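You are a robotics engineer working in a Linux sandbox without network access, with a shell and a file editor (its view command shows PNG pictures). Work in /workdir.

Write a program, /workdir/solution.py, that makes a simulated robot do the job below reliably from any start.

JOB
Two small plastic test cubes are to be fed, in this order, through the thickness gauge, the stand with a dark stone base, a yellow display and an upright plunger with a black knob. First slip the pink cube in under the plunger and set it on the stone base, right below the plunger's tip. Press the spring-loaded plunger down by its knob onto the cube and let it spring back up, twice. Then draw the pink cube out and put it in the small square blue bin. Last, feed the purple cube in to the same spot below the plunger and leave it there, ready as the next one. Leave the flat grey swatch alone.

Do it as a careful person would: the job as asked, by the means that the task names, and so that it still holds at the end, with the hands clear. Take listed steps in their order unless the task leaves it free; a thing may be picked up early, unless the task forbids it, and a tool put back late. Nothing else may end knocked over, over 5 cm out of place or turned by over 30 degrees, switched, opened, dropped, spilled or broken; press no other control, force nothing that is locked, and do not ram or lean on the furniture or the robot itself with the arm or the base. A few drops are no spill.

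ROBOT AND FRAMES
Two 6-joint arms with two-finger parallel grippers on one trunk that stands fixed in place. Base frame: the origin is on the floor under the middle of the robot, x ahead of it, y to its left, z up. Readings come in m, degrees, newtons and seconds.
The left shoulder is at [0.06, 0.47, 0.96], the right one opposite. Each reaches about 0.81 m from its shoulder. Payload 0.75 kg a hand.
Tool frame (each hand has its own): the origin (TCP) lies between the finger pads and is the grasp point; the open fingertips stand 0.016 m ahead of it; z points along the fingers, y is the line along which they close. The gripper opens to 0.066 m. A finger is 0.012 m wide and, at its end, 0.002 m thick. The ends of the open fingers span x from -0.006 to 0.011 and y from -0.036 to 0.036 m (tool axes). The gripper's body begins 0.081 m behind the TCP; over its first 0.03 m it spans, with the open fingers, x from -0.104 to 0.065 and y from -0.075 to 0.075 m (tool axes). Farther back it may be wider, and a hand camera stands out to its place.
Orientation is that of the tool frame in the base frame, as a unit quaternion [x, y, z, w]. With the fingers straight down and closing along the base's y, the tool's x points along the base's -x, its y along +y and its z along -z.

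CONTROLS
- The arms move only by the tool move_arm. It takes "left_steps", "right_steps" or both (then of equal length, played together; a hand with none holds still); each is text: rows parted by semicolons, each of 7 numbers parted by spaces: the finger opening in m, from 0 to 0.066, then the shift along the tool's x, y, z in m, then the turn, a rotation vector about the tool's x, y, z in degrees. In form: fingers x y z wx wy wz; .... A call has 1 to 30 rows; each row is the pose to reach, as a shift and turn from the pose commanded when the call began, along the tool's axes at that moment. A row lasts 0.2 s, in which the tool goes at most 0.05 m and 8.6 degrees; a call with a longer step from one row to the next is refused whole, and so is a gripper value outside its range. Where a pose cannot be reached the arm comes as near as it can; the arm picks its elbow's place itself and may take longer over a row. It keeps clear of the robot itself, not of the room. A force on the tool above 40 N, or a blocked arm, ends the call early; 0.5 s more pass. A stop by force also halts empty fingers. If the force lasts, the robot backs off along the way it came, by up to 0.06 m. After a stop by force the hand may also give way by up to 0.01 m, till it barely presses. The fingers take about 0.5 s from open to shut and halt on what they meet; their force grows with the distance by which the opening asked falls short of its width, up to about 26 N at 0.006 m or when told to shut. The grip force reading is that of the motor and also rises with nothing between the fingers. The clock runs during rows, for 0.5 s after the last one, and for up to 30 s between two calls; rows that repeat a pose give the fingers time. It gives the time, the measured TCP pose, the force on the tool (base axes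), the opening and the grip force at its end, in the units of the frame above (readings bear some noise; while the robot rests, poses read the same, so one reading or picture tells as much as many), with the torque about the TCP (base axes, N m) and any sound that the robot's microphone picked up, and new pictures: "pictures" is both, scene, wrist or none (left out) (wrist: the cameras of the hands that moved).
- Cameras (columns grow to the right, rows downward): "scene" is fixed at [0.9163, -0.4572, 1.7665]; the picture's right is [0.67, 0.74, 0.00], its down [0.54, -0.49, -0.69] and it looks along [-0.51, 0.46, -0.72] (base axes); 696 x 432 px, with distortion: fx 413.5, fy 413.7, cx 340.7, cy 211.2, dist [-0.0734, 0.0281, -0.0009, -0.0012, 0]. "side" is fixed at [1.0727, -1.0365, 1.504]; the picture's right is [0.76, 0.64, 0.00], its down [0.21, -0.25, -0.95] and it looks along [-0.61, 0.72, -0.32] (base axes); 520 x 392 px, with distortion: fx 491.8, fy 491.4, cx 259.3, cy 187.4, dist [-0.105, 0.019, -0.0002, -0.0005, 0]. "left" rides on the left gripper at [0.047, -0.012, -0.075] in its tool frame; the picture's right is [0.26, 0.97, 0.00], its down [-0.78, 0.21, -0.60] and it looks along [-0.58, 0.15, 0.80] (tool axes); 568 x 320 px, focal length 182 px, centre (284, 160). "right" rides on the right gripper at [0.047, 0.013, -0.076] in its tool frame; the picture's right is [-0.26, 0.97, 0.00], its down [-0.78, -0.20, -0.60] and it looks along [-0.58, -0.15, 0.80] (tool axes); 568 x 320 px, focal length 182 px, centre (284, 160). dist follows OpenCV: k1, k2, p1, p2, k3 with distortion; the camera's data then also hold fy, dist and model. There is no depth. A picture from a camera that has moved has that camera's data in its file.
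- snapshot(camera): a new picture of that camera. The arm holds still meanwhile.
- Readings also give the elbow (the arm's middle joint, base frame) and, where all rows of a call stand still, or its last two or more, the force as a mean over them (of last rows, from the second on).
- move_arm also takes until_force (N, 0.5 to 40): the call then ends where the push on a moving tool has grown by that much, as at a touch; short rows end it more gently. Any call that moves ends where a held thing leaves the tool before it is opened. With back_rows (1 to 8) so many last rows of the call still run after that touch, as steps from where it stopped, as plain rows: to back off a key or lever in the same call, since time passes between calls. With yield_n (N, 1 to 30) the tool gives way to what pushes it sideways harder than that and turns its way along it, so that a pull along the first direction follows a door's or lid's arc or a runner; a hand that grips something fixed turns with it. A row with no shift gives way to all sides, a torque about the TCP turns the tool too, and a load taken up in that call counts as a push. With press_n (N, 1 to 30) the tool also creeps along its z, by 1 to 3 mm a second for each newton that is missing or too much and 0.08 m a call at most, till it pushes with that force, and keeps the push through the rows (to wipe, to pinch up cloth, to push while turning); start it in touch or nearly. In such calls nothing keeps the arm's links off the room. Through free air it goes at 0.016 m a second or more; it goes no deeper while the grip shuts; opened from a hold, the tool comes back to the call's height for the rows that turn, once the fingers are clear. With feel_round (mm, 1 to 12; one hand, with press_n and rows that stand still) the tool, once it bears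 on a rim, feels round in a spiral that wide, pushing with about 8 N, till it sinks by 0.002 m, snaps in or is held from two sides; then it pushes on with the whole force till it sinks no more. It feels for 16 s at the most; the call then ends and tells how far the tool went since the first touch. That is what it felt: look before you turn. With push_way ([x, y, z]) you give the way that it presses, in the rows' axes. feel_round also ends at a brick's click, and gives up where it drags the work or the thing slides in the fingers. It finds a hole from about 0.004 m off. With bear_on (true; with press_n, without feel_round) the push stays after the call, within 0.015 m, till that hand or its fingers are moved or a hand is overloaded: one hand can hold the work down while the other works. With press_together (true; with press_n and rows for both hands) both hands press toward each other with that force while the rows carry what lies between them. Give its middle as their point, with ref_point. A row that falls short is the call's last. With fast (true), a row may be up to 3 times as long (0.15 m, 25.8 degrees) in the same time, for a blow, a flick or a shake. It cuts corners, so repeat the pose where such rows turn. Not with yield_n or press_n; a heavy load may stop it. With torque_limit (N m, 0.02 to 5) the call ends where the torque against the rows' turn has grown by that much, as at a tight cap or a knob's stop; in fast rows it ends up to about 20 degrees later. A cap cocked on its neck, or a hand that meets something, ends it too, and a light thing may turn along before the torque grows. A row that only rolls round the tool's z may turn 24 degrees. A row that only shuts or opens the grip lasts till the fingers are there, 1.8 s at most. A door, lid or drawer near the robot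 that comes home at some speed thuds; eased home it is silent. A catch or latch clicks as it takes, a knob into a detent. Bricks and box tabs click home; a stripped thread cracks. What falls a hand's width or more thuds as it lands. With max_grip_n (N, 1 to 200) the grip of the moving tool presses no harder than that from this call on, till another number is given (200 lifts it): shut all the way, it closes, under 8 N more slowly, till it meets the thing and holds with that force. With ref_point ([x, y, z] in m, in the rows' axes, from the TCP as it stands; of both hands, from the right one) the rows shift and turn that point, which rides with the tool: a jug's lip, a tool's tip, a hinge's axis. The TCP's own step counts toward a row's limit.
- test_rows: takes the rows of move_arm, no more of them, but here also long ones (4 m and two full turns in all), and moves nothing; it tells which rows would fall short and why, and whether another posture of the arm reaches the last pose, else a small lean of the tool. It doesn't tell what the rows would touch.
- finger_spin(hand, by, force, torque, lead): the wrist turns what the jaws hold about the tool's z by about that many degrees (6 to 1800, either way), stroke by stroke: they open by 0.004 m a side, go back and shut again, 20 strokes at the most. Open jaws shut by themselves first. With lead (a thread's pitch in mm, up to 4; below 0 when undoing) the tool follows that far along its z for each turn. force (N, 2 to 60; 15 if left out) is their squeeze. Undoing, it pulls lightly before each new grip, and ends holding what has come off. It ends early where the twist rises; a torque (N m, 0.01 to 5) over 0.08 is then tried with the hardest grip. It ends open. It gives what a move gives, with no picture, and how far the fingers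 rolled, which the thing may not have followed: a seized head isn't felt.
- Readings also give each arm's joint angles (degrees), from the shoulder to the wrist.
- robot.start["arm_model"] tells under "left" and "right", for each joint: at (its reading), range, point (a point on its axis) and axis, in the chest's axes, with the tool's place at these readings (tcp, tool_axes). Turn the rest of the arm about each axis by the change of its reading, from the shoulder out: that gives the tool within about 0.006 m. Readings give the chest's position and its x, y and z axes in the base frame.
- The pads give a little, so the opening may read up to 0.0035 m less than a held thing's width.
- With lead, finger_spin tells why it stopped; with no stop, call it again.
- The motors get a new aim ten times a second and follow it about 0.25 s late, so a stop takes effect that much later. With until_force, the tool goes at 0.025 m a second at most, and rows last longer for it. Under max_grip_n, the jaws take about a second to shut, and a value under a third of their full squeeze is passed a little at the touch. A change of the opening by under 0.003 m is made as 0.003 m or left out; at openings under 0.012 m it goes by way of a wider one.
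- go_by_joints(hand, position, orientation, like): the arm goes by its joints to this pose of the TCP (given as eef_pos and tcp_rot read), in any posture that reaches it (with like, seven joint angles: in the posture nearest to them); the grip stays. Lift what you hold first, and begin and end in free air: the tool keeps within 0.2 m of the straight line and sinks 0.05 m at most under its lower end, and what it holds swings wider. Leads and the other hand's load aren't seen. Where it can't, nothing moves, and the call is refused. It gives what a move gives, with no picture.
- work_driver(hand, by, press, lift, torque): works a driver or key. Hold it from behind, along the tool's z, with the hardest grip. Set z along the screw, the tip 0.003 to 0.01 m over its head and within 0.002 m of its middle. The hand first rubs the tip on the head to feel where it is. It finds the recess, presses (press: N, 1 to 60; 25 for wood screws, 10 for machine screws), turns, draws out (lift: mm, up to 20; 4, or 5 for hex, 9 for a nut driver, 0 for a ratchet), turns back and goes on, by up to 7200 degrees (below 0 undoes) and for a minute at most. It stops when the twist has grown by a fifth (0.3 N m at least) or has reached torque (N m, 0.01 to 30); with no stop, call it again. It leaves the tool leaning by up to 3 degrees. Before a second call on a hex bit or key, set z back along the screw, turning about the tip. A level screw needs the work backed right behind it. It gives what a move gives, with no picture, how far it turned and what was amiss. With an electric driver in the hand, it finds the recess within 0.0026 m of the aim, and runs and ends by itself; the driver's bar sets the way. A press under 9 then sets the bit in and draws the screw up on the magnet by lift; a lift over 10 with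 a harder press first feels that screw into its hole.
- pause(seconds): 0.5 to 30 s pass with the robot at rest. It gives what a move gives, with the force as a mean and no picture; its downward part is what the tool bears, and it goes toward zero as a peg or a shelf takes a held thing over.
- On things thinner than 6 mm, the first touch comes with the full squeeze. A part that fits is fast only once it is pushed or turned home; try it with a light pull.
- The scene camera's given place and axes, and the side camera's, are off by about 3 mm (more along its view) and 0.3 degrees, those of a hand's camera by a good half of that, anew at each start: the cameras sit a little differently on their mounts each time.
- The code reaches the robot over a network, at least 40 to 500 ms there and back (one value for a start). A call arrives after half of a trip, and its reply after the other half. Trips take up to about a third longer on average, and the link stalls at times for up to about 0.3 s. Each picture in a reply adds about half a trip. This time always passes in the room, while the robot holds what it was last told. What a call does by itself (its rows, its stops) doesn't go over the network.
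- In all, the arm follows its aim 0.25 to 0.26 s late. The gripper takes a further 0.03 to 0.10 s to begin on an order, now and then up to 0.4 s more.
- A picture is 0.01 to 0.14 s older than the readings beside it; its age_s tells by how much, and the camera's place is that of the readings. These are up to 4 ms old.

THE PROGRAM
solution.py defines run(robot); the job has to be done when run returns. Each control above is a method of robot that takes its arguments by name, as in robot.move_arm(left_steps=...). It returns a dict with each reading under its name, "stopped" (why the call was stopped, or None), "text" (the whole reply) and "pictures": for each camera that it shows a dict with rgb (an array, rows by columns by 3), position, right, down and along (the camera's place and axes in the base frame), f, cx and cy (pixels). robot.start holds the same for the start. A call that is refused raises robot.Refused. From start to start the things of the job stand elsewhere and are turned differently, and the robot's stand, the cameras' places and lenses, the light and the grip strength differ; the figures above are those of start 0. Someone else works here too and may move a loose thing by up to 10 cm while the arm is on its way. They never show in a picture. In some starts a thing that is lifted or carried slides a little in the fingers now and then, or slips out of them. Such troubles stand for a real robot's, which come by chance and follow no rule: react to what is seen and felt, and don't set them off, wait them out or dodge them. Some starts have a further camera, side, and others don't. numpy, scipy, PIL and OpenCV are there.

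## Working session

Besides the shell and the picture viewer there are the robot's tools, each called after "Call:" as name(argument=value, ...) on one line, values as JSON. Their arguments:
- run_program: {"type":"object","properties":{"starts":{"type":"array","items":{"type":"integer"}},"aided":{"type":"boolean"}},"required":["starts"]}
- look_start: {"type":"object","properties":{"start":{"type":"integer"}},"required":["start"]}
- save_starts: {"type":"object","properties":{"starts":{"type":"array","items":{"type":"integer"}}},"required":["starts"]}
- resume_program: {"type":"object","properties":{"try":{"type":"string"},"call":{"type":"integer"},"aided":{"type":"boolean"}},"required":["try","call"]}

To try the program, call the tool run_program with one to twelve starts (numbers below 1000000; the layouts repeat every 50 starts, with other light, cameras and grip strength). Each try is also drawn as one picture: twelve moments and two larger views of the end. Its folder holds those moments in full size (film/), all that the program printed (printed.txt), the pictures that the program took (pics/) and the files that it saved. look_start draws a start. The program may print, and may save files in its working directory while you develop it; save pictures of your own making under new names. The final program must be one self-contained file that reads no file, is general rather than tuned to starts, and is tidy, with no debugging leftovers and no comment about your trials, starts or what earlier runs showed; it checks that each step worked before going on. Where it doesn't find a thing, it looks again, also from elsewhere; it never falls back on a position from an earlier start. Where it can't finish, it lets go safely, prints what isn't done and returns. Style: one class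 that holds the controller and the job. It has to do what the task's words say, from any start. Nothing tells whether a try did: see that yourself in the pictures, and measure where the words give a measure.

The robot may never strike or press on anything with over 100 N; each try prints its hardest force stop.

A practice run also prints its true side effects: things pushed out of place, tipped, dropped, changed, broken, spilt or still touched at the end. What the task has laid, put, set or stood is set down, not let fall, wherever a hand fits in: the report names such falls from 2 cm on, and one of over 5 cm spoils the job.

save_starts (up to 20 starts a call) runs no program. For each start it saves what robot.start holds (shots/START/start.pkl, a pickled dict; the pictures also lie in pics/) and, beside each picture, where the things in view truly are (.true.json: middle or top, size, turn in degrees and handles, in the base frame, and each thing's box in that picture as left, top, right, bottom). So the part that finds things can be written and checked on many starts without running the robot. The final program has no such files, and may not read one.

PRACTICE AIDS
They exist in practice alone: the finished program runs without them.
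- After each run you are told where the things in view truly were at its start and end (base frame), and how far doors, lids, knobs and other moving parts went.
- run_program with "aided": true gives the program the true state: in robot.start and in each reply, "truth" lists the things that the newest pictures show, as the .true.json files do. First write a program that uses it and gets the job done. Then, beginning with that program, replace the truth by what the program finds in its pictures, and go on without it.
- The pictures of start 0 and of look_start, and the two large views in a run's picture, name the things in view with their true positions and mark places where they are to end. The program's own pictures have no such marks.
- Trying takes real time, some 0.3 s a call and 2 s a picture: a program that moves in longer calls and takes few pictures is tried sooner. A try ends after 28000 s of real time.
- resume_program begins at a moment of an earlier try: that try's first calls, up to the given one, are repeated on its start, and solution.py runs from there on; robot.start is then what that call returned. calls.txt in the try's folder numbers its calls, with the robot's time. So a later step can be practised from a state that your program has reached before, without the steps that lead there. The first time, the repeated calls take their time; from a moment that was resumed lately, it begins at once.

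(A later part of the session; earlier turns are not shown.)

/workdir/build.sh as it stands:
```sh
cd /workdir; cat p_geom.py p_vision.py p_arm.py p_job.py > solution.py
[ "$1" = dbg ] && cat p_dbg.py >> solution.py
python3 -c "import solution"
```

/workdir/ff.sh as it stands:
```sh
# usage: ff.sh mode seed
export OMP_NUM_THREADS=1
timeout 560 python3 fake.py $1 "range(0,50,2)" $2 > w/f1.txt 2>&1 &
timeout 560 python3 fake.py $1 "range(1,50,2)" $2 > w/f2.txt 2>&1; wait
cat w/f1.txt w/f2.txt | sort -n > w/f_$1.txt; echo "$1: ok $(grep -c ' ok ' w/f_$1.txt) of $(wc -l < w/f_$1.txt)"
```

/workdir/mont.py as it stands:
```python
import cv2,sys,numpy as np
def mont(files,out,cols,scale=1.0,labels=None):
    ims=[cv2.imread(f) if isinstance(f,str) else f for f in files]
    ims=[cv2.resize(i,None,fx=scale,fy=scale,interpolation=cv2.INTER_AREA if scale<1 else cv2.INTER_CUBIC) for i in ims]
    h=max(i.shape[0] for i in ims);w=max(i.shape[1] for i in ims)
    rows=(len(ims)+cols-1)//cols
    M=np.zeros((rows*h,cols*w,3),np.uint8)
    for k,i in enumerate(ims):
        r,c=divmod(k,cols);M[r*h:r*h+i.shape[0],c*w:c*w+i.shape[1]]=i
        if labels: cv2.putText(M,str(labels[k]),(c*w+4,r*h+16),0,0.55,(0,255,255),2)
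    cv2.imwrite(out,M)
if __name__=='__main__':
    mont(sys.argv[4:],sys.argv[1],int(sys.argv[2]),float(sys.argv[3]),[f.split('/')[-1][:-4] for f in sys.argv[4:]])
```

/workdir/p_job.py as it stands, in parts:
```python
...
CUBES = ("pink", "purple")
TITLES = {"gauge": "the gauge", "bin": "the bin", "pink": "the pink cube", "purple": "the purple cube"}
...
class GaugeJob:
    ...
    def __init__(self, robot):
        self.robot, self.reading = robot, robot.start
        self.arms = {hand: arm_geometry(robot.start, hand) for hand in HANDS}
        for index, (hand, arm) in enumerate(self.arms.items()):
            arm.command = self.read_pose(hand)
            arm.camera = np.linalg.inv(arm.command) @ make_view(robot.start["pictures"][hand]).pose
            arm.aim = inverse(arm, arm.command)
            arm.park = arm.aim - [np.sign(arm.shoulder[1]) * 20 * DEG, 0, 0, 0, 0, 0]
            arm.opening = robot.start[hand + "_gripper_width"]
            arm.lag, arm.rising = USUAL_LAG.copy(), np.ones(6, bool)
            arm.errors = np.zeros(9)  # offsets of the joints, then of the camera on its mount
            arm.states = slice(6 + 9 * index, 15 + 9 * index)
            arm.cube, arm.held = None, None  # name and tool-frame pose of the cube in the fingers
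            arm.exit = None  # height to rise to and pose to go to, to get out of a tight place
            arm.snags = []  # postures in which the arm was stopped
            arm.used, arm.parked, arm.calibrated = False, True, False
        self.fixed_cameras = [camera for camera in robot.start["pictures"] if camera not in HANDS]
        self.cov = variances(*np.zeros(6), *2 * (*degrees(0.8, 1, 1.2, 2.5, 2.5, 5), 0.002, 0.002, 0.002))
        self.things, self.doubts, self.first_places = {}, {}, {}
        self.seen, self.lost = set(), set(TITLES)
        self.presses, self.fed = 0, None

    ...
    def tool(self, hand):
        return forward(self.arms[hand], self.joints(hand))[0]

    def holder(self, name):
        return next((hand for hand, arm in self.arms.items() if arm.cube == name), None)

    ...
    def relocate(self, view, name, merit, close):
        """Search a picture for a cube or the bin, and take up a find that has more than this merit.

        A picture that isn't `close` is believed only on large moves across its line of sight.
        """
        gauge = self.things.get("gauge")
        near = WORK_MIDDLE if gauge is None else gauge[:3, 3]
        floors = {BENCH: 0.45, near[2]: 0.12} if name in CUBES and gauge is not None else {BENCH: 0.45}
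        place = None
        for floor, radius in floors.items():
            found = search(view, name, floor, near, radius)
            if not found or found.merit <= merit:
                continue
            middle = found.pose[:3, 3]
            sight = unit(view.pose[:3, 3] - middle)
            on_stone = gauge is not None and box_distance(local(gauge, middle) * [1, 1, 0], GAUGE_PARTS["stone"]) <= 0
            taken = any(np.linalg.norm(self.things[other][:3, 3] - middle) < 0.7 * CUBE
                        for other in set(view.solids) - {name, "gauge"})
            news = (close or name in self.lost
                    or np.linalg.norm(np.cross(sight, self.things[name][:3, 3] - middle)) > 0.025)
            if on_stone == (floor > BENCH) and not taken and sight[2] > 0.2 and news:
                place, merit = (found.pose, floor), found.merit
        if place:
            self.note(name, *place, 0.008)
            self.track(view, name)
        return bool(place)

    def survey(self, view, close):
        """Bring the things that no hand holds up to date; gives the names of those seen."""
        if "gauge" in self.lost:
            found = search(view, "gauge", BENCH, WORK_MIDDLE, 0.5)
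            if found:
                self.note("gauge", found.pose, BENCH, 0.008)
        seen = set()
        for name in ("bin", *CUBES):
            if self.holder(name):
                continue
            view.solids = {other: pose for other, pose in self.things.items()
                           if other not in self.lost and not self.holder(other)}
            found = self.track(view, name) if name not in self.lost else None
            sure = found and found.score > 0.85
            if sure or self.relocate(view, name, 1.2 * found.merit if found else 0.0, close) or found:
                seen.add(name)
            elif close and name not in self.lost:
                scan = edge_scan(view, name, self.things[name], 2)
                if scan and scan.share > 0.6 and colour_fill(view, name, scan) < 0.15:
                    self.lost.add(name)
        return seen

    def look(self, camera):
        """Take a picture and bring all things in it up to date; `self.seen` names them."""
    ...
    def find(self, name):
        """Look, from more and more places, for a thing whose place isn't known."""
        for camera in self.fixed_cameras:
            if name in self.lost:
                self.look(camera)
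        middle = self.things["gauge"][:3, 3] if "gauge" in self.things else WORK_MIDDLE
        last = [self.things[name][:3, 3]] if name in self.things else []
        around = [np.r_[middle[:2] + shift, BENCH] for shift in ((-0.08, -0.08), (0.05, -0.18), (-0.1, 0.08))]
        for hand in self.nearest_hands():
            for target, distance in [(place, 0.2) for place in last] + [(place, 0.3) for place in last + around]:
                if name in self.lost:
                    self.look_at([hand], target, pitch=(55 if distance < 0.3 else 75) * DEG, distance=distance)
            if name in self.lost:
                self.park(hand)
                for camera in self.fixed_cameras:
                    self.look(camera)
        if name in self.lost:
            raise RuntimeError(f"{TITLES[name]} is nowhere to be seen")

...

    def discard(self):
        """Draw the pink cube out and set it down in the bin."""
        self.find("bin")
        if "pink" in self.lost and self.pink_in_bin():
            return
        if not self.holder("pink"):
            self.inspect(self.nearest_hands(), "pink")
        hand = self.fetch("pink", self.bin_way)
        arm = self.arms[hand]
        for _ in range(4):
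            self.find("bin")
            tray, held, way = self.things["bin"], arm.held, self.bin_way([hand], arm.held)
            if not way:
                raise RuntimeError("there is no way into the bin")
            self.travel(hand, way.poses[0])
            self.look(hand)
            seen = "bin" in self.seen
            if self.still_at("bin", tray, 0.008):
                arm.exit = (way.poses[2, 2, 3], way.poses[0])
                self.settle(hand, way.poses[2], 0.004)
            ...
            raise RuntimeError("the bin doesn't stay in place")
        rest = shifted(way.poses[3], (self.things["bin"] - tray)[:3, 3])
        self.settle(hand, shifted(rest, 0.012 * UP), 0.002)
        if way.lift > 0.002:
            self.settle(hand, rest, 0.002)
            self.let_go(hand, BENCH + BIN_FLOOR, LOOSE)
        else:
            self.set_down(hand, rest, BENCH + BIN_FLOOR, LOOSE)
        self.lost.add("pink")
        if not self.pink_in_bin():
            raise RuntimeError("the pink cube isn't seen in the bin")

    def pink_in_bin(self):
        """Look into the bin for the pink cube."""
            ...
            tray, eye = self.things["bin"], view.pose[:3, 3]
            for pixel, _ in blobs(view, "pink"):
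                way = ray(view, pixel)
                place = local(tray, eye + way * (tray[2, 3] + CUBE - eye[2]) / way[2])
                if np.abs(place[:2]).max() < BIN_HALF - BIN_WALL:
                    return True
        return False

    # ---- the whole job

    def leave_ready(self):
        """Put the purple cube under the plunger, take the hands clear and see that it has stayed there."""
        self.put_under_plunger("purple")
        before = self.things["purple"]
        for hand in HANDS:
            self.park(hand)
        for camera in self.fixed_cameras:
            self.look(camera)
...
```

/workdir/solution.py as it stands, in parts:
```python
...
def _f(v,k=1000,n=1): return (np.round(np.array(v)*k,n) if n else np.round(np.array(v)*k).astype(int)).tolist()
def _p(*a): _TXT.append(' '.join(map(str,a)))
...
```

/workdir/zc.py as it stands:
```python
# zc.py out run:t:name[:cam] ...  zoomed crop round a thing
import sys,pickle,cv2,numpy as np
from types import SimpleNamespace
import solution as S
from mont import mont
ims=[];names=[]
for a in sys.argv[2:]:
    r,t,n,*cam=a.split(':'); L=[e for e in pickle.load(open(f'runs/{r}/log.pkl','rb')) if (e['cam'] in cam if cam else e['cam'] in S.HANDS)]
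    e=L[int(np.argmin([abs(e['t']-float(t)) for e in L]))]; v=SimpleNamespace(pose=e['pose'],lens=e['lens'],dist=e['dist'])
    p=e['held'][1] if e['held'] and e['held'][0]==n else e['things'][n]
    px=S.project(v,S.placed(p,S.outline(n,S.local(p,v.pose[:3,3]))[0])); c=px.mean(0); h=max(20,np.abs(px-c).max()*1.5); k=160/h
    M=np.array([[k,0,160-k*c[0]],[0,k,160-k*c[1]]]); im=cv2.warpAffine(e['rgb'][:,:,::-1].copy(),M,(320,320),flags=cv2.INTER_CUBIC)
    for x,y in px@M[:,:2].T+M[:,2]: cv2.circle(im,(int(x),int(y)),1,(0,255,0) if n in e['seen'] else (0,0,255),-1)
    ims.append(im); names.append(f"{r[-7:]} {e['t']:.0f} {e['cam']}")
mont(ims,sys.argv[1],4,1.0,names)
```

Call:
run_program(starts=[32,41,42,43,44,45,46,47,48,49])

```text
start 32: the program ran to its end; ended at 216 s after 143 calls; force stops 0; side effects: none; picture: runs/014_start32/film.png
truly, at the start (base frame, m): calibration cube middle [0.348, 0.045, 0.87], turned -106.0 degrees; thickness gauge anvil top [0.469, 0.059, 0.891], turned -45.0 degrees; thickness gauge plunger middle [0.466, 0.056, 1.077], slid to -0.0 (shut 0.0, open 0.055); printed tray middle [0.672, -0.049, 0.882], turned -53.0 degrees; calibration cube middle [0.398, -0.08, 0.87], turned -131.0 degrees; cable clip middle [0.423, 0.541, 1.346], turned 8.0 degrees; filament dryer lid middle [0.48, 0.438, 1.008], turned to -0.0 degrees (shut 0.0, open 100.0); cable clip middle [0.471, 0.542, 1.346], turned -18.0 degrees; hardware cabinet clips drawer middle [0.45, 0.588, 1.353], slid to 0.0 (shut 0.0, open 0.129); calibration cube middle [0.531, 0.535, 1.349], turned 3.0 degrees; filament dryer middle [0.48, 0.44, 0.907], turned 0.0 degrees; dryer heat dial middle [0.398, 0.296, 0.9], turned to 0.0 degrees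 (shut 0.0, open 120.0); hardware cabinet belts drawer middle [0.45, 0.588, 1.425], slid to 0.0 (shut 0.0, open 0.129); calibration cube middle [0.563, 0.537, 1.349], turned -6.0 degrees; filament dryer start button middle [0.468, 0.304, 0.905], slid to -0.0 (shut 0.0, open 0.005); hardware cabinet cubes drawer middle [0.565, 0.588, 1.353], slid to 0.0 (shut 0.0, open 0.129)
truly, at the end (base frame, m): calibration cube middle [0.661, -0.038, 0.874], turned -115.0 degrees; thickness gauge anvil top [0.469, 0.059, 0.891], turned -45.0 degrees; thickness gauge plunger middle [0.466, 0.056, 1.077], slid to -0.0 (shut 0.0, open 0.055); printed tray middle [0.672, -0.049, 0.882], turned -53.0 degrees; calibration cube middle [0.468, 0.061, 0.901], turned -60.0 degrees; cable clip middle [0.423, 0.541, 1.346], turned 8.0 degrees; filament dryer lid middle [0.48, 0.438, 1.008], turned to -0.0 degrees (shut 0.0, open 100.0); cable clip middle [0.471, 0.542, 1.346], turned -18.0 degrees; hardware cabinet clips drawer middle [0.45, 0.588, 1.353], slid to 0.0 (shut 0.0, open 0.129); calibration cube middle [0.531, 0.535, 1.349], turned 3.0 degrees; filament dryer middle [0.48, 0.44, 0.907], turned 0.0 degrees; dryer heat dial middle [0.398, 0.296, 0.9], turned to 0.0 degrees (shut 0.0, open 120.0); hardware cabinet belts drawer middle [0.45, 0.588, 1.425], slid to 0.0 (shut 0.0, open 0.129); calibration cube middle [0.563, 0.537, 1.349], turned -6.0 degrees; filament dryer start button middle [0.468, 0.304, 0.905], slid to -0.0 (shut 0.0, open 0.005); hardware cabinet cubes drawer middle [0.565, 0.588, 1.353], slid to 0.0 (shut 0.0, open 0.129)
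truly, parts that move: thickness gauge plunger slides from 0 (shut) to 55 (open) mm: -0 at the start, -0 to 35.6 on the way, -0 at the end; filament dryer lid turns from 0 (shut) to 100 (open) degrees: -0 at the start, -0 to -0 on the way, -0 at the end; hardware cabinet clips drawer slides from 0 (shut) to 129 (open) mm: 0 at the start, 0 to 0 on the way, 0 at the end; dryer heat dial turns from 0 (shut) to 120 (open) degrees: 0 at the start, 0 to 0 on the way, 0 at the end; hardware cabinet belts drawer slides from 0 (shut) to 129 (open) mm: 0 at the start, 0 to 0 on the way, 0 at the end; filament dryer start button slides from 0 (shut) to 5 (open) mm: -0 at the start, -0 to -0 on the way, -0 at the end; hardware cabinet cubes drawer slides from 0 (shut) to 129 (open) mm: 0 at the start, 0 to 0 on the way, 0 at the end; thickness gauge zero button slides from 0 (shut) to 5 (open) mm: -0 at the start, -0 to -0 on the way, -0 at the end

start 41: the program ran to its end; ended at 271 s after 156 calls; force stops 0; side effects: none; picture: runs/014_start41/film.png
truly, at the start (base frame, m): calibration cube middle [0.362, -0.018, 0.87], turned -164.0 degrees; thickness gauge anvil top [0.515, -0.007, 0.891], turned -90.0 degrees; thickness gauge plunger middle [0.511, -0.007, 1.077], slid to -0.0 (shut 0.0, open 0.055); printed tray middle [0.605, -0.175, 0.882], turned -155.0 degrees; calibration cube middle [0.395, -0.101, 0.87], turned 114.0 degrees
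truly, at the end (base frame, m): calibration cube middle [0.608, -0.178, 0.874], turned -147.0 degrees; thickness gauge anvil top [0.515, -0.007, 0.891], turned -90.0 degrees; thickness gauge plunger middle [0.511, -0.007, 1.077], slid to -0.0 (shut 0.0, open 0.055); printed tray middle [0.605, -0.175, 0.882], turned -155.0 degrees; calibration cube middle [0.516, -0.007, 0.901], turned 85.0 degrees
truly, parts that move: thickness gauge plunger slides from 0 (shut) to 55 (open) mm: -0 at the start, -0 to 35.7 on the way, -0 at the end; filament dryer start button slides from 0 (shut) to 5 (open) mm: -0 at the start, -0 to -0 on the way, -0 at the end; dryer heat dial turns from 0 (shut) to 120 (open) degrees: 0 at the start, 0 to 0 on the way, 0 at the end; thickness gauge zero button slides from 0 (shut) to 5 (open) mm: -0 at the start, -0 to -0 on the way, -0 at the end; filament dryer lid turns from 0 (shut) to 100 (open) degrees: -0 at the start, -0 to -0 on the way, -0 at the end; ultrasonic timer dial turns from 0 (shut) to 60 (open) degrees: 0 at the start, 0 to 0 on the way, 0 at the end; ultrasonic cleaner start button slides from 0 (shut) to 5 (open) mm: -0 at the start, -0 to -0 on the way, -0 at the end

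start 42: the program ran to its end; ended at 267 s after 165 calls; force stops 0; side effects: none; picture: runs/014_start42/film.png
truly, at the start (base frame, m): calibration cube middle [0.385, 0.03, 0.87], turned -84.0 degrees; thickness gauge anvil top [0.515, -0.007, 0.891], turned -90.0 degrees; thickness gauge plunger middle [0.511, -0.007, 1.077], slid to -0.0 (shut 0.0, open 0.055); printed tray middle [0.592, -0.245, 0.882], turned 5.0 degrees; calibration cube middle [0.392, -0.033, 0.87], turned -36.0 degrees
truly, at the end (base frame, m): calibration cube middle [0.593, -0.245, 0.874], turned -163.0 degrees; thickness gauge anvil top [0.515, -0.007, 0.891], turned -90.0 degrees; thickness gauge plunger middle [0.511, -0.007, 1.077], slid to -0.0 (shut 0.0, open 0.055); printed tray middle [0.592, -0.245, 0.882], turned 5.0 degrees; calibration cube middle [0.518, -0.006, 0.901], turned -90.0 degrees
truly, parts that move: thickness gauge plunger slides from 0 (shut) to 55 (open) mm: -0 at the start, -0 to 35.6 on the way, -0 at the end; thickness gauge zero button slides from 0 (shut) to 5 (open) mm: -0 at the start, -0 to -0 on the way, -0 at the end; filament dryer start button slides from 0 (shut) to 5 (open) mm: -0 at the start, -0 to -0 on the way, -0 at the end; dryer heat dial turns from 0 (shut) to 120 (open) degrees: 0 at the start, 0 to 0 on the way, 0 at the end; filament dryer lid turns from 0 (shut) to 100 (open) degrees: -0 at the start, -0 to -0 on the way, -0 at the end; ultrasonic timer dial turns from 0 (shut) to 60 (open) degrees: 0 at the start, 0 to 0 on the way, 0 at the end; ultrasonic cleaner start button slides from 0 (shut) to 5 (open) mm: -0 at the start, -0 to -0 on the way, -0 at the end

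start 43: the program ran to its end; ended at 231 s after 155 calls; force stops 0; side effects: none; picture: runs/014_start43/film.png
truly, at the start (base frame, m): calibration cube middle [0.413, 0.045, 0.87], turned 62.0 degrees; thickness gauge anvil top [0.515, -0.007, 0.891], turned -90.0 degrees; thickness gauge plunger middle [0.511, -0.007, 1.077], slid to -0.0 (shut 0.0, open 0.055); printed tray middle [0.636, -0.202, 0.882], turned 153.0 degrees; calibration cube middle [0.373, -0.055, 0.87], turned 67.0 degrees
truly, at the end (base frame, m): calibration cube middle [0.63, -0.211, 0.874], turned 144.0 degrees; thickness gauge anvil top [0.515, -0.007, 0.891], turned -90.0 degrees; thickness gauge plunger middle [0.511, -0.007, 1.077], slid to -0.0 (shut 0.0, open 0.055); printed tray middle [0.636, -0.202, 0.882], turned 153.0 degrees; calibration cube middle [0.515, -0.006, 0.901], turned 91.0 degrees; colour swatch middle [0.488, 0.148, 0.862], turned 45.0 degrees
truly, parts that move: thickness gauge plunger slides from 0 (shut) to 55 (open) mm: -0 at the start, -0 to 35.6 on the way, -0 at the end; thickness gauge zero button slides from 0 (shut) to 5 (open) mm: -0 at the start, -0 to -0 on the way, -0 at the end; dryer heat dial turns from 0 (shut) to 120 (open) degrees: 0 at the start, 0 to 0 on the way, 0 at the end; filament dryer start button slides from 0 (shut) to 5 (open) mm: -0 at the start, -0 to -0 on the way, -0 at the end; filament dryer lid turns from 0 (shut) to 100 (open) degrees: -0 at the start, -0 to -0 on the way, -0 at the end; ultrasonic timer dial turns from 0 (shut) to 60 (open) degrees: 0 at the start, 0 to 0 on the way, 0 at the end; ultrasonic cleaner start button slides from 0 (shut) to 5 (open) mm: -0 at the start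, -0 to -0 on the way, -0 at the end

start 44: the program ran to its end; ended at 216 s after 147 calls; force stops 0; side effects: none; picture: runs/014_start44/film.png
truly, at the start (base frame, m): calibration cube middle [0.353, 0.035, 0.87], turned -33.0 degrees; thickness gauge anvil top [0.469, 0.059, 0.891], turned -45.0 degrees; thickness gauge plunger middle [0.466, 0.056, 1.077], slid to -0.0 (shut 0.0, open 0.055); printed tray middle [0.639, -0.082, 0.882], turned 102.0 degrees; calibration cube middle [0.427, -0.104, 0.87], turned 160.0 degrees; cable clip middle [0.423, 0.541, 1.346], turned 8.0 degrees; filament dryer lid middle [0.48, 0.438, 1.008], turned to -0.0 degrees (shut 0.0, open 100.0); cable clip middle [0.471, 0.542, 1.346], turned -18.0 degrees; hardware cabinet clips drawer middle [0.45, 0.588, 1.353], slid to 0.0 (shut 0.0, open 0.129); calibration cube middle [0.531, 0.535, 1.349], turned 3.0 degrees; filament dryer middle [0.48, 0.44, 0.907], turned 0.0 degrees; hardware cabinet belts drawer middle [0.45, 0.588, 1.425], slid to 0.0 (shut 0.0, open 0.129); dryer heat dial middle [0.398, 0.296, 0.9], turned to 0.0 degrees (shut 0.0, open 120.0); calibration cube middle [0.563, 0.537, 1.349], turned -6.0 degrees; hardware cabinet cubes drawer middle [0.565, 0.588, 1.353], slid to 0.0 (shut 0.0, open 0.129); filament dryer start button middle [0.468, 0.304, 0.905], slid to -0.0 (shut 0.0, open 0.005)
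truly, at the end (base frame, m): calibration cube middle [0.621, -0.088, 0.874], turned -151.0 degrees; thickness gauge anvil top [0.469, 0.059, 0.891], turned -45.0 degrees; thickness gauge plunger middle [0.466, 0.056, 1.077], slid to -0.0 (shut 0.0, open 0.055); printed tray middle [0.639, -0.082, 0.882], turned 102.0 degrees; calibration cube middle [0.471, 0.059, 0.901], turned 159.0 degrees; cable clip middle [0.423, 0.541, 1.346], turned 8.0 degrees; filament dryer lid middle [0.48, 0.438, 1.008], turned to -0.0 degrees (shut 0.0, open 100.0); cable clip middle [0.471, 0.542, 1.346], turned -18.0 degrees; hardware cabinet clips drawer middle [0.45, 0.588, 1.353], slid to 0.0 (shut 0.0, open 0.129); calibration cube middle [0.531, 0.535, 1.349], turned 3.0 degrees; filament dryer middle [0.48, 0.44, 0.907], turned 0.0 degrees; hardware cabinet belts drawer middle [0.45, 0.588, 1.425], slid to 0.0 (shut 0.0, open 0.129); dryer heat dial middle [0.398, 0.296, 0.9], turned to 0.0 degrees (shut 0.0, open 120.0); calibration cube middle [0.563, 0.537, 1.349], turned -6.0 degrees; hardware cabinet cubes drawer middle [0.565, 0.588, 1.353], slid to 0.0 (shut 0.0, open 0.129); filament dryer start button middle [0.468, 0.304, 0.905], slid to -0.0 (shut 0.0, open 0.005)
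truly, parts that move: thickness gauge plunger slides from 0 (shut) to 55 (open) mm: -0 at the start, -0 to 35.5 on the way, -0 at the end; filament dryer lid turns from 0 (shut) to 100 (open) degrees: -0 at the start, -0 to -0 on the way, -0 at the end; hardware cabinet clips drawer slides from 0 (shut) to 129 (open) mm: 0 at the start, 0 to 0 on the way, 0 at the end; hardware cabinet belts drawer slides from 0 (shut) to 129 (open) mm: 0 at the start, 0 to 0 on the way, 0 at the end; dryer heat dial turns from 0 (shut) to 120 (open) degrees: 0 at the start, 0 to 0 on the way, 0 at the end; hardware cabinet cubes drawer slides from 0 (shut) to 129 (open) mm: 0 at the start, 0 to 0 on the way, 0 at the end; filament dryer start button slides from 0 (shut) to 5 (open) mm: -0 at the start, -0 to -0 on the way, -0 at the end; thickness gauge zero button slides from 0 (shut) to 5 (open) mm: -0 at the start, -0 to -0 on the way, -0 at the end

start 45: the program ran to its end; ended at 221 s after 150 calls; force stops 0; side effects: none; picture: runs/014_start45/film.png
truly, at the start (base frame, m): calibration cube middle [0.372, -0.001, 0.87], turned 41.0 degrees; thickness gauge anvil top [0.515, -0.007, 0.891], turned -90.0 degrees; thickness gauge plunger middle [0.511, -0.007, 1.077], slid to -0.0 (shut 0.0, open 0.055); printed tray middle [0.568, -0.213, 0.882], turned -136.0 degrees; calibration cube middle [0.406, -0.093, 0.87], turned 21.0 degrees
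truly, at the end (base frame, m): calibration cube middle [0.558, -0.222, 0.874], turned 50.0 degrees; thickness gauge anvil top [0.515, -0.007, 0.891], turned -90.0 degrees; thickness gauge plunger middle [0.511, -0.007, 1.077], slid to -0.0 (shut 0.0, open 0.055); printed tray middle [0.569, -0.212, 0.882], turned -136.0 degrees; calibration cube middle [0.517, -0.006, 0.901], turned -90.0 degrees
truly, parts that move: thickness gauge plunger slides from 0 (shut) to 55 (open) mm: -0 at the start, -0 to 35.6 on the way, -0 at the end; thickness gauge zero button slides from 0 (shut) to 5 (open) mm: -0 at the start, -0 to -0 on the way, -0 at the end; filament dryer start button slides from 0 (shut) to 5 (open) mm: -0 at the start, -0 to -0 on the way, -0 at the end; dryer heat dial turns from 0 (shut) to 120 (open) degrees: 0 at the start, 0 to 0 on the way, 0 at the end; filament dryer lid turns from 0 (shut) to 100 (open) degrees: -0 at the start, -0 to -0 on the way, -0 at the end

start 46: the program ran to its end; ended at 230 s after 153 calls; force stops 0; side effects: none; picture: runs/014_start46/film.png
truly, at the start (base frame, m): calibration cube middle [0.4, 0.033, 0.87], turned 164.0 degrees; thickness gauge anvil top [0.515, -0.007, 0.891], turned -90.0 degrees; thickness gauge plunger middle [0.511, -0.007, 1.077], slid to -0.0 (shut 0.0, open 0.055); printed tray middle [0.586, -0.25, 0.882], turned -105.0 degrees; calibration cube middle [0.378, -0.031, 0.87], turned -22.0 degrees
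truly, at the end (base frame, m): calibration cube middle [0.591, -0.251, 0.874], turned -13.0 degrees; thickness gauge anvil top [0.515, -0.007, 0.891], turned -90.0 degrees; thickness gauge plunger middle [0.511, -0.007, 1.077], slid to -0.0 (shut 0.0, open 0.055); printed tray middle [0.584, -0.25, 0.882], turned -104.0 degrees; calibration cube middle [0.515, -0.007, 0.901], turned 0.0 degrees; colour swatch middle [0.488, 0.148, 0.862], turned 45.0 degrees
truly, parts that move: thickness gauge plunger slides from 0 (shut) to 55 (open) mm: -0 at the start, -0 to 35.7 on the way, -0 at the end; thickness gauge zero button slides from 0 (shut) to 5 (open) mm: -0 at the start, -0 to -0 on the way, -0 at the end; dryer heat dial turns from 0 (shut) to 120 (open) degrees: 0 at the start, 0 to 0 on the way, 0 at the end; filament dryer start button slides from 0 (shut) to 5 (open) mm: -0 at the start, -0 to -0 on the way, -0 at the end; filament dryer lid turns from 0 (shut) to 100 (open) degrees: -0 at the start, -0 to -0 on the way, -0 at the end; ultrasonic timer dial turns from 0 (shut) to 60 (open) degrees: 0 at the start, 0 to 0 on the way, 0 at the end

start 47: the program ran to its end; ended at 245 s after 141 calls; force stops 0; side effects: none; picture: runs/014_start47/film.png
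truly, at the start (base frame, m): calibration cube middle [0.343, 0.12, 0.87], turned -114.0 degrees; thickness gauge anvil top [0.469, 0.159, 0.891], turned -45.0 degrees; thickness gauge plunger middle [0.466, 0.156, 1.077], slid to -0.0 (shut 0.0, open 0.055); printed tray middle [0.662, 0.133, 0.882], turned 87.0 degrees; calibration cube middle [0.38, -0.009, 0.87], turned -174.0 degrees; filament dryer lid middle [0.48, 0.538, 1.008], turned to -0.0 degrees (shut 0.0, open 100.0); cable clip middle [0.423, 0.641, 1.346], turned 8.0 degrees; dryer heat dial middle [0.398, 0.396, 0.9], turned to 0.0 degrees (shut 0.0, open 120.0); cable clip middle [0.471, 0.642, 1.346], turned -18.0 degrees; filament dryer start button middle [0.468, 0.404, 0.905], slid to -0.0 (shut 0.0, open 0.005); filament dryer middle [0.48, 0.54, 0.907], turned 0.0 degrees; hardware cabinet clips drawer middle [0.45, 0.688, 1.353], slid to 0.0 (shut 0.0, open 0.129); calibration cube middle [0.531, 0.635, 1.349], turned 3.0 degrees; calibration cube middle [0.563, 0.637, 1.349], turned -6.0 degrees; calibration cube middle [0.533, 0.677, 1.349], turned 12.0 degrees; shop rag middle [0.441, 0.305, 0.863], its own corners [[0.506, 0.24, 0.861], [0.507, 0.247, 0.862], [0.503, 0.246, 0.862], [0.496, 0.242, 0.863]], 26% lying open
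truly, at the end (base frame, m): calibration cube middle [0.643, 0.118, 0.874], turned -126.0 degrees; thickness gauge anvil top [0.469, 0.159, 0.891], turned -45.0 degrees; thickness gauge plunger middle [0.466, 0.156, 1.077], slid to -0.0 (shut 0.0, open 0.055); printed tray middle [0.662, 0.133, 0.882], turned 87.0 degrees; calibration cube middle [0.47, 0.157, 0.901], turned -140.0 degrees; dryer heat dial middle [0.398, 0.396, 0.9], turned to 0.0 degrees (shut 0.0, open 120.0); filament dryer lid middle [0.48, 0.538, 1.008], turned to -0.0 degrees (shut 0.0, open 100.0); filament dryer start button middle [0.468, 0.404, 0.905], slid to -0.0 (shut 0.0, open 0.005); colour swatch middle [0.34, 0.25, 0.862], turned 90.0 degrees; thickness gauge zero button middle [0.439, 0.129, 1.012], slid to -0.0 (shut 0.0, open 0.005); cable clip middle [0.423, 0.641, 1.346], turned 8.0 degrees; shop rag middle [0.441, 0.305, 0.863], its own corners [[0.506, 0.24, 0.861], [0.507, 0.247, 0.862], [0.503, 0.246, 0.862], [0.496, 0.242, 0.863]], 26% lying open; filament dryer middle [0.48, 0.54, 0.907], turned 0.0 degrees; cable clip middle [0.471, 0.642, 1.346], turned -18.0 degrees; thickness gauge middle [0.482, 0.172, 0.972], turned -45.0 degrees; hardware cabinet clips drawer middle [0.45, 0.688, 1.353], slid to 0.0 (shut 0.0, open 0.129)
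truly, parts that move: thickness gauge plunger slides from 0 (shut) to 55 (open) mm: -0 at the start, -0 to 35.7 on the way, -0 at the end; filament dryer lid turns from 0 (shut) to 100 (open) degrees: -0 at the start, -0 to -0 on the way, -0 at the end; dryer heat dial turns from 0 (shut) to 120 (open) degrees: 0 at the start, 0 to 0 on the way, 0 at the end; filament dryer start button slides from 0 (shut) to 5 (open) mm: -0 at the start, -0 to -0 on the way, -0 at the end; hardware cabinet clips drawer slides from 0 (shut) to 129 (open) mm: 0 at the start, 0 to 0 on the way, 0 at the end; thickness gauge zero button slides from 0 (shut) to 5 (open) mm: -0 at the start, -0 to -0 on the way, -0 at the end; ultrasonic timer dial turns from 0 (shut) to 60 (open) degrees: 0 at the start, 0 to 0 on the way, 0 at the end; ultrasonic cleaner start button slides from 0 (shut) to 5 (open) mm: -0 at the start, -0 to -0 on the way, -0 at the end
put the pink cube in the bin: there is no clear path for the left arm

start 48: the program ran to its end; ended at 231 s after 153 calls; force stops 0; side effects: none; picture: runs/014_start48/film.png
truly, at the start (base frame, m): calibration cube middle [0.336, -0.006, 0.87], turned 133.0 degrees; thickness gauge anvil top [0.515, -0.007, 0.891], turned -90.0 degrees; thickness gauge plunger middle [0.511, -0.007, 1.077], slid to -0.0 (shut 0.0, open 0.055); printed tray middle [0.622, -0.171, 0.882], turned -148.0 degrees; calibration cube middle [0.371, -0.104, 0.87], turned -140.0 degrees
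truly, at the end (base frame, m): calibration cube middle [0.622, -0.169, 0.874], turned 35.0 degrees; thickness gauge anvil top [0.515, -0.007, 0.891], turned -90.0 degrees; thickness gauge plunger middle [0.511, -0.007, 1.077], slid to -0.0 (shut 0.0, open 0.055); printed tray middle [0.622, -0.171, 0.882], turned -148.0 degrees; calibration cube middle [0.512, -0.008, 0.901], turned -173.0 degrees
truly, parts that move: thickness gauge plunger slides from 0 (shut) to 55 (open) mm: -0 at the start, -0 to 35.7 on the way, -0 at the end; thickness gauge zero button slides from 0 (shut) to 5 (open) mm: -0 at the start, -0 to -0 on the way, -0 at the end; filament dryer start button slides from 0 (shut) to 5 (open) mm: -0 at the start, -0 to -0 on the way, -0 at the end; dryer heat dial turns from 0 (shut) to 120 (open) degrees: 0 at the start, 0 to 0 on the way, 0 at the end; filament dryer lid turns from 0 (shut) to 100 (open) degrees: -0 at the start, -0 to -0 on the way, -0 at the end; ultrasonic timer dial turns from 0 (shut) to 60 (open) degrees: 0 at the start, 0 to 0 on the way, 0 at the end; ultrasonic cleaner start button slides from 0 (shut) to 5 (open) mm: -0 at the start, -0 to -0 on the way, -0 at the end

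start 49: the program ran to its end; ended at 246 s after 153 calls; force stops 0; side effects: none; picture: runs/014_start49/film.png
truly, at the start (base frame, m): calibration cube middle [0.375, 0.013, 0.87], turned 73.0 degrees; thickness gauge anvil top [0.515, -0.007, 0.891], turned -90.0 degrees; thickness gauge plunger middle [0.511, -0.007, 1.077], slid to -0.0 (shut 0.0, open 0.055); printed tray middle [0.613, -0.244, 0.882], turned 142.0 degrees; calibration cube middle [0.362, -0.069, 0.87], turned -146.0 degrees
truly, at the end (base frame, m): calibration cube middle [0.613, -0.241, 0.874], turned 126.0 degrees; thickness gauge anvil top [0.515, -0.007, 0.891], turned -90.0 degrees; thickness gauge plunger middle [0.511, -0.007, 1.077], slid to -0.0 (shut 0.0, open 0.055); printed tray middle [0.613, -0.244, 0.882], turned 142.0 degrees; calibration cube middle [0.517, -0.006, 0.901], turned 89.0 degrees; colour swatch middle [0.488, 0.148, 0.862], turned 45.0 degrees
truly, parts that move: thickness gauge plunger slides from 0 (shut) to 55 (open) mm: -0 at the start, -0 to 35.6 on the way, -0 at the end; thickness gauge zero button slides from 0 (shut) to 5 (open) mm: -0 at the start, -0 to -0 on the way, -0 at the end; dryer heat dial turns from 0 (shut) to 120 (open) degrees: 0 at the start, 0 to 0 on the way, 0 at the end; filament dryer start button slides from 0 (shut) to 5 (open) mm: -0 at the start, -0 to -0 on the way, -0 at the end; filament dryer lid turns from 0 (shut) to 100 (open) degrees: -0 at the start, -0 to -0 on the way, -0 at the end; ultrasonic timer dial turns from 0 (shut) to 60 (open) degrees: 0 at the start, 0 to 0 on the way, 0 at the end; ultrasonic cleaner start button slides from 0 (shut) to 5 (open) mm: -0 at the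 start, -0 to -0 on the way, -0 at the end
```

```bash
cd /workdir && python3 sm.py 014 | cut -c1-220; awk '/press the plunger a second/{f=1} f&&/done: put the pink/{exit} f' runs/014_start47/dbg.txt | sed 's/ err .*//; s/ F \[.*//' | cut -c1-140
```

```text
014_start32 F27 ('r', '31.8') pi0.1 | pi0.7 | pi1.2 | | pu2.5 |
014_start41 F29 ('r', '2.8') pi0.7 | pi0.8 | pi0.7 | | MOVED-pink[26, 138, -32]@212 pu2.0 |
014_start42 F32 ('r', '6.5') pi0.4 | pi0.6 | pi0.7 | LOST'pink'@141 MOVED-pink[32, -2, -1]@141 <set aside right@164> | pu2.4 |
014_start43 F27 ('r', '13.8') MOVED-pink[-69, -70, 0]@22 pi0.7 | pi0.8 | pi0.9 | | pu1.4 |
014_start44 F27 ('r', '19.8') LOST'pink'@22 MOVED-pink[4, -105, 0]@25 pi1.0 | pi1.2 | pi1.4 | | pu1.7 |
014_start45 F25 ('r', '1.1') pi2.1 | pi2.3 | pi2.5 | | pu2.3 |
014_start46 F29 ('r', '0.3') pi0.3 | pi0.1 | pi0.3 | | pu0.4 |
014_start47 F33 ('l', '31.5') pi1.4 | pi1.5 | pi1.6 | <there is no clear path for the left arm@149> slide[-1.0, 0.0, -1.0]/-11@161 slide[2.0, -0.0, -0.0]/12@168 | pu2.3 |
014_start48 F30 ('r', '3.1') MOVED-pink[42, -47, 0]@22 pi3.8 | pi4.8 | pi5.3 | | pu1.3 |
014_start49 F25 ('r', '5.1') pi1.8 | pi1.8 | pi1.8 | | pu2.4 |
## done: press the plunger a second time
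[127] look scene (0.1s) bin [661.3, 126.9, 860.4]/-4 pink [465.1, 154.0, 901.4]/39 purple [374.6, -14.6, 869.8]/5 
[127] travel left [408, 218, 973] az -40 pitch 50 q [-34, -5, 122, -10, 23, 13]
[132] look left (0.1s) bin [662.0, 126.8, 860.5]/-5 gauge [466.9, 155.2, 890.6]/44 pink [465.2, 154.3, 901.5]/38 purple [374.7, -14.5, 870.0
   bin_way ['right'] None 0.0s
   bin_way ['left'] ('left', 29.9, np.float64(11.6)) 0.2s
[134] travel left [415, 217, 925] az -52 pitch 25 q [-25, 6, 138, -135, 35, 153]
[139] look left (0.1s) gauge [467.1, 155.1, 890.6]/44 pink [465.1, 154.9, 902.0]/38 purple [375.3, -14.6, 870.2]/4
   glide [444.3, 181.1, 916.5] miss [-1.0, 0.8, -0.7]
[142] look left (0.3s) gauge [467.1, 155.1, 890.6]/44 pink [465.6, 154.5, 901.7]/37 purple [375.6, -14.3, 870.6]/5
   glide [461.6, 159.6, 910.2] miss [-0.3, -0.4, -0.9]
   glide [415.2, 217.3, 925.1] miss [0.5, -0.2, 0.1]
[149] look left (0.2s) gauge [467.1, 155.1, 890.6]/44 held [4.1, -0.5, 8.6] p-25 purple [375.4, -14.6, 870.4]/5
   bin_way ['left'] ('left', 31.5, np.float64(11.7)) 0.2s
   bin_way ['left'] ('left', 31.5, np.float64(11.7)) 0.1s
[149] travel left [632, 195, 944] az -55 pitch 40 q [-17, 36, 73, -49, 39, 68]
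## put the pink cube in the bin: there is no clear path for the left arm
[149] look scene (0.1s) bin [661.1, 127.0, 860.5]/-5 purple [375.1, -14.6, 870.4]/5 
   bin_way ['left'] ('left', 31.5, np.float64(12.6)) 0.2s
   bin_way ['left'] ('left', 31.5, np.float64(12.6)) 0.2s
[149] travel left [629, 201, 944] az -63 pitch 40 q [-15, 37, 70, -51, 47, 75]
[161] look left (0.3s) bin [660.6, 126.8, 860.4]/-3 held [3.2, -0.5, 7.3] p-36
   glide [661.2, 139.4, 938.6] miss [1.3, 2.2, -4.3]
   glide [661.2, 139.4, 938.6] miss [-0.0, 1.4, -11.1]
   glide [661.2, 139.4, 938.6] miss [-0.3, 0.2, -6.8]
   glide [661.2, 139.4, 938.6] miss [0.0, 0.2, -3.8]
[168] look left (0.4s) bin [659.6, 128.0, 860.4]/-3 held [5.0, -0.9, 7.0] p-24
   glide [659.7, 140.4, 928.9] miss [-0.5, -0.7, 2.6]
   glide [659.7, 140.4, 928.9] miss [0.3, 0.6, 2.3]
   glide [659.7, 140.4, 928.9] miss [-0.8, -1.9, 2.1]
   glide [659.7, 140.4, 928.9] miss [-0.5, -1.2, 0.4]
   glide [659.7, 140.4, 916.9] miss [-0.5, -0.1, -0.0]
   glide [628.8, 201.5, 943.6] miss [1.0, -0.5, 4.6]
[180] look left (0.3s) bin [659.4, 127.6, 860.4]/-2
```

```bash
cd /workdir && grep -n "pink \[" runs/014_start41/dbg.txt | tail -4 | sed 's/ err .*//' | cut -c1-190; python3 zc.py w/a.png 014_start41:212:pink 014_start47:161:pink 014_start48:60:pink 014_start48:100:pink; awk '/done: set the pink/{exit} 1' runs/014_start48/dbg.txt | tail -16 | sed 's/ err .*//; s/ F \[.*//; s/ bin \[[^]]*\]\/[-0-9]*//' | cut -c1-130
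```

```text
100:[162] look right (0.1s) bin [614.1, -183.0, 858.4]/114 gauge [520.6, -12.9, 891.0]/-1 pink [520.8, -12.9, 902.0]/0
104:[169] look right (0.1s) bin [614.6, -184.4, 858.7]/114 gauge [520.8, -12.9, 891.1]/-1 pink [521.1, -13.0, 901.9]/1
108:[175] look right (0.1s) bin [613.8, -185.1, 859.2]/115 gauge [520.7, -13.0, 891.1]/-1 pink [520.5, -13.1, 901.9]/2
128:[212] look scene (0.3s) bin [611.2, -181.9, 859.0]/114 pink [546.9, 124.5, 870.0]/22 purple [398.6, -106.4, 870.4]/24 
[47] look right (0.2s) gauge [515.8, -6.4, 891.0]/0 held [8.8, -0.7, 6.8] p-57
   glide [469.0, -5.7, 928.7] miss [-1.0, 0.1, -4.2]
[50] look right (0.2s) gauge [515.7, -6.4, 891.0]/-0 held [9.1, -0.7, 6.6] p-57
   glide [509.2, -5.6, 923.8] miss [-1.2, 0.0, -1.7]
   glide [509.2, -5.6, 923.8] miss [0.6, 0.3, -0.4]
[53] look right (0.2s) gauge [515.6, -6.5, 891.0]/-0 held [9.0, -0.5, 6.7] p-57
   glide [508.9, -6.0, 920.8] miss [1.7, 0.9, 4.2]
   glide [508.9, -6.0, 920.8] miss [0.2, -0.5, -0.6]
   glide [508.9, -6.0, 916.8] miss [1.6, 2.0, -0.2]
   push at [510.2, -4.0, 916.2] miss [1.3, 2.0, 2.6]
   push at [509.3, -4.5, 915.7] miss [0.4, 1.5, 2.5]
   push at [508.8, -4.9, 915.7] miss [-0.1, 1.1, 3.0]
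   glide [409.0, -5.8, 935.7] miss [-1.1, 0.3, -1.1]
[66] travel right [456, -68, 972] az 40 pitch 50 q [47, 19, 91, -9, 31, 13]
[70] look right (0.1s) gauge [515.2, -6.6, 891.0]/-0 pink [518.7, -5.9, 901.7]/1
## off_spot pink 3.8 [3.8, 0.8, 10.6]
```

View /workdir/w/a.png

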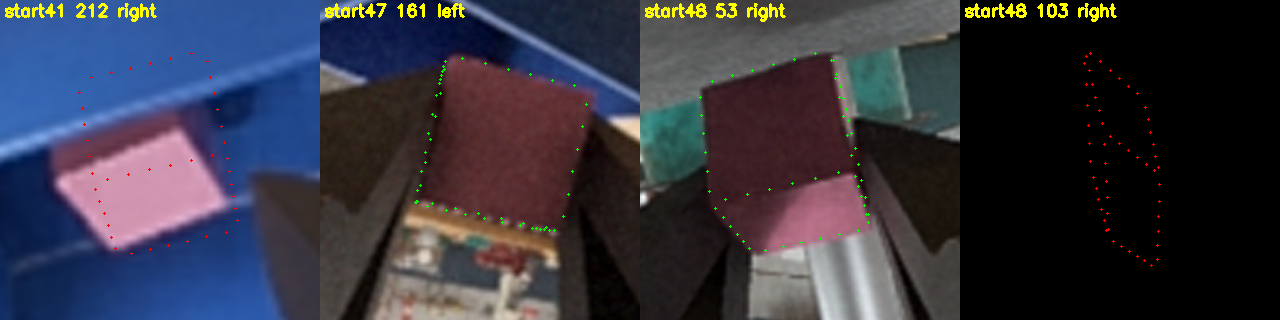

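```bash
cd /workdir && python3 - <<'E'
s=open('p_job.py').read()
def rep(a,b):
    global s
    assert s.count(a)==1,a
    s=s.replace(a,b)
rep('''        for camera in self.fixed_cameras:
            if name in self.lost:
                self.look(camera)
        middle =''','''        middle =''')
rep('''        self.seen, self.lost = set(), set(TITLES)
''','''        self.loose, self.seen, self.lost = ["bin", *CUBES], set(), set(TITLES)
''')
rep('''        for name in ("bin", *CUBES):
            if self.holder(name):''','''        for name in self.loose:
            if self.holder(name):''')
rep('''    def discard(self):
        """Draw the pink cube out and set it down in the bin."""
        self.find("bin")
        if "pink" in self.lost and self.pink_in_bin():
            return
''','''    def carry_to_bin(self):
        """Draw the pink cube out and set it down in the bin."""
''')
rep('''        self.lost.add("pink")
        if not self.pink_in_bin():
            raise RuntimeError("the pink cube isn't seen in the bin")
''','''        self.lost.add("pink")
''')
rep('''    # ---- the whole job
''','''    def discard(self):
        """See to it that the pink cube lies in the bin; it is then no longer looked for."""
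        self.find("bin")
        if "pink" not in self.lost or not self.pink_in_bin():
            self.carry_to_bin()
            if not self.pink_in_bin():
                raise RuntimeError("the pink cube isn't seen in the bin")
        self.loose.remove("pink")
        del self.things["pink"]

    # ---- the whole job
''')
open('p_job.py','w').write(s)
open('p_drop.py','w').write('''

class Drop(Dbg):
    def follow(s,hand,path):
        arm=s.arms[hand]
        if not hasattr(s,'plan'):
            r=np.random.default_rng(int(s.robot.start['pictures']['scene']['rgb'].sum())); s.plan=int(r.integers(0,3)); s.frac=r.uniform(.2,1); s.n=0
        if arm.cube and len(path)>5 and not arm.exit:
            s.n+=1
            if s.n==s.plan+1:
                k=max(1,int(len(path)*s.frac)-1); super().follow(hand,path[:k]); path=path[k:]
                _p('## DROP',arm.cube,_f(s.tool(hand)[:3,3],n=0))
                s.robot.move_arm(**{hand+'_steps':'; '.join(['0.03 0 0 0 0 0 0']*4+['0 0 0 0 0 0 0']*3)})
        super().follow(hand,path)
Dbg=Drop
'''.replace("super()","super(Drop,s)"))
E
sh build.sh dbg; cat p_drop.py >> solution.py; python3 -c "import solution"; sh ff.sh slip 2;  grep -v " ok " w/f_slip.txt | cut -c1-200
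```

```text
slip: ok 49 of 50
47 FAIL 191s L63 cpu25 room2(glide/withdraw) el62 top1.18 x0.34 Li slip Li Li slip | ['no hand can take the pink cube where it has to go', 'slipped']
```

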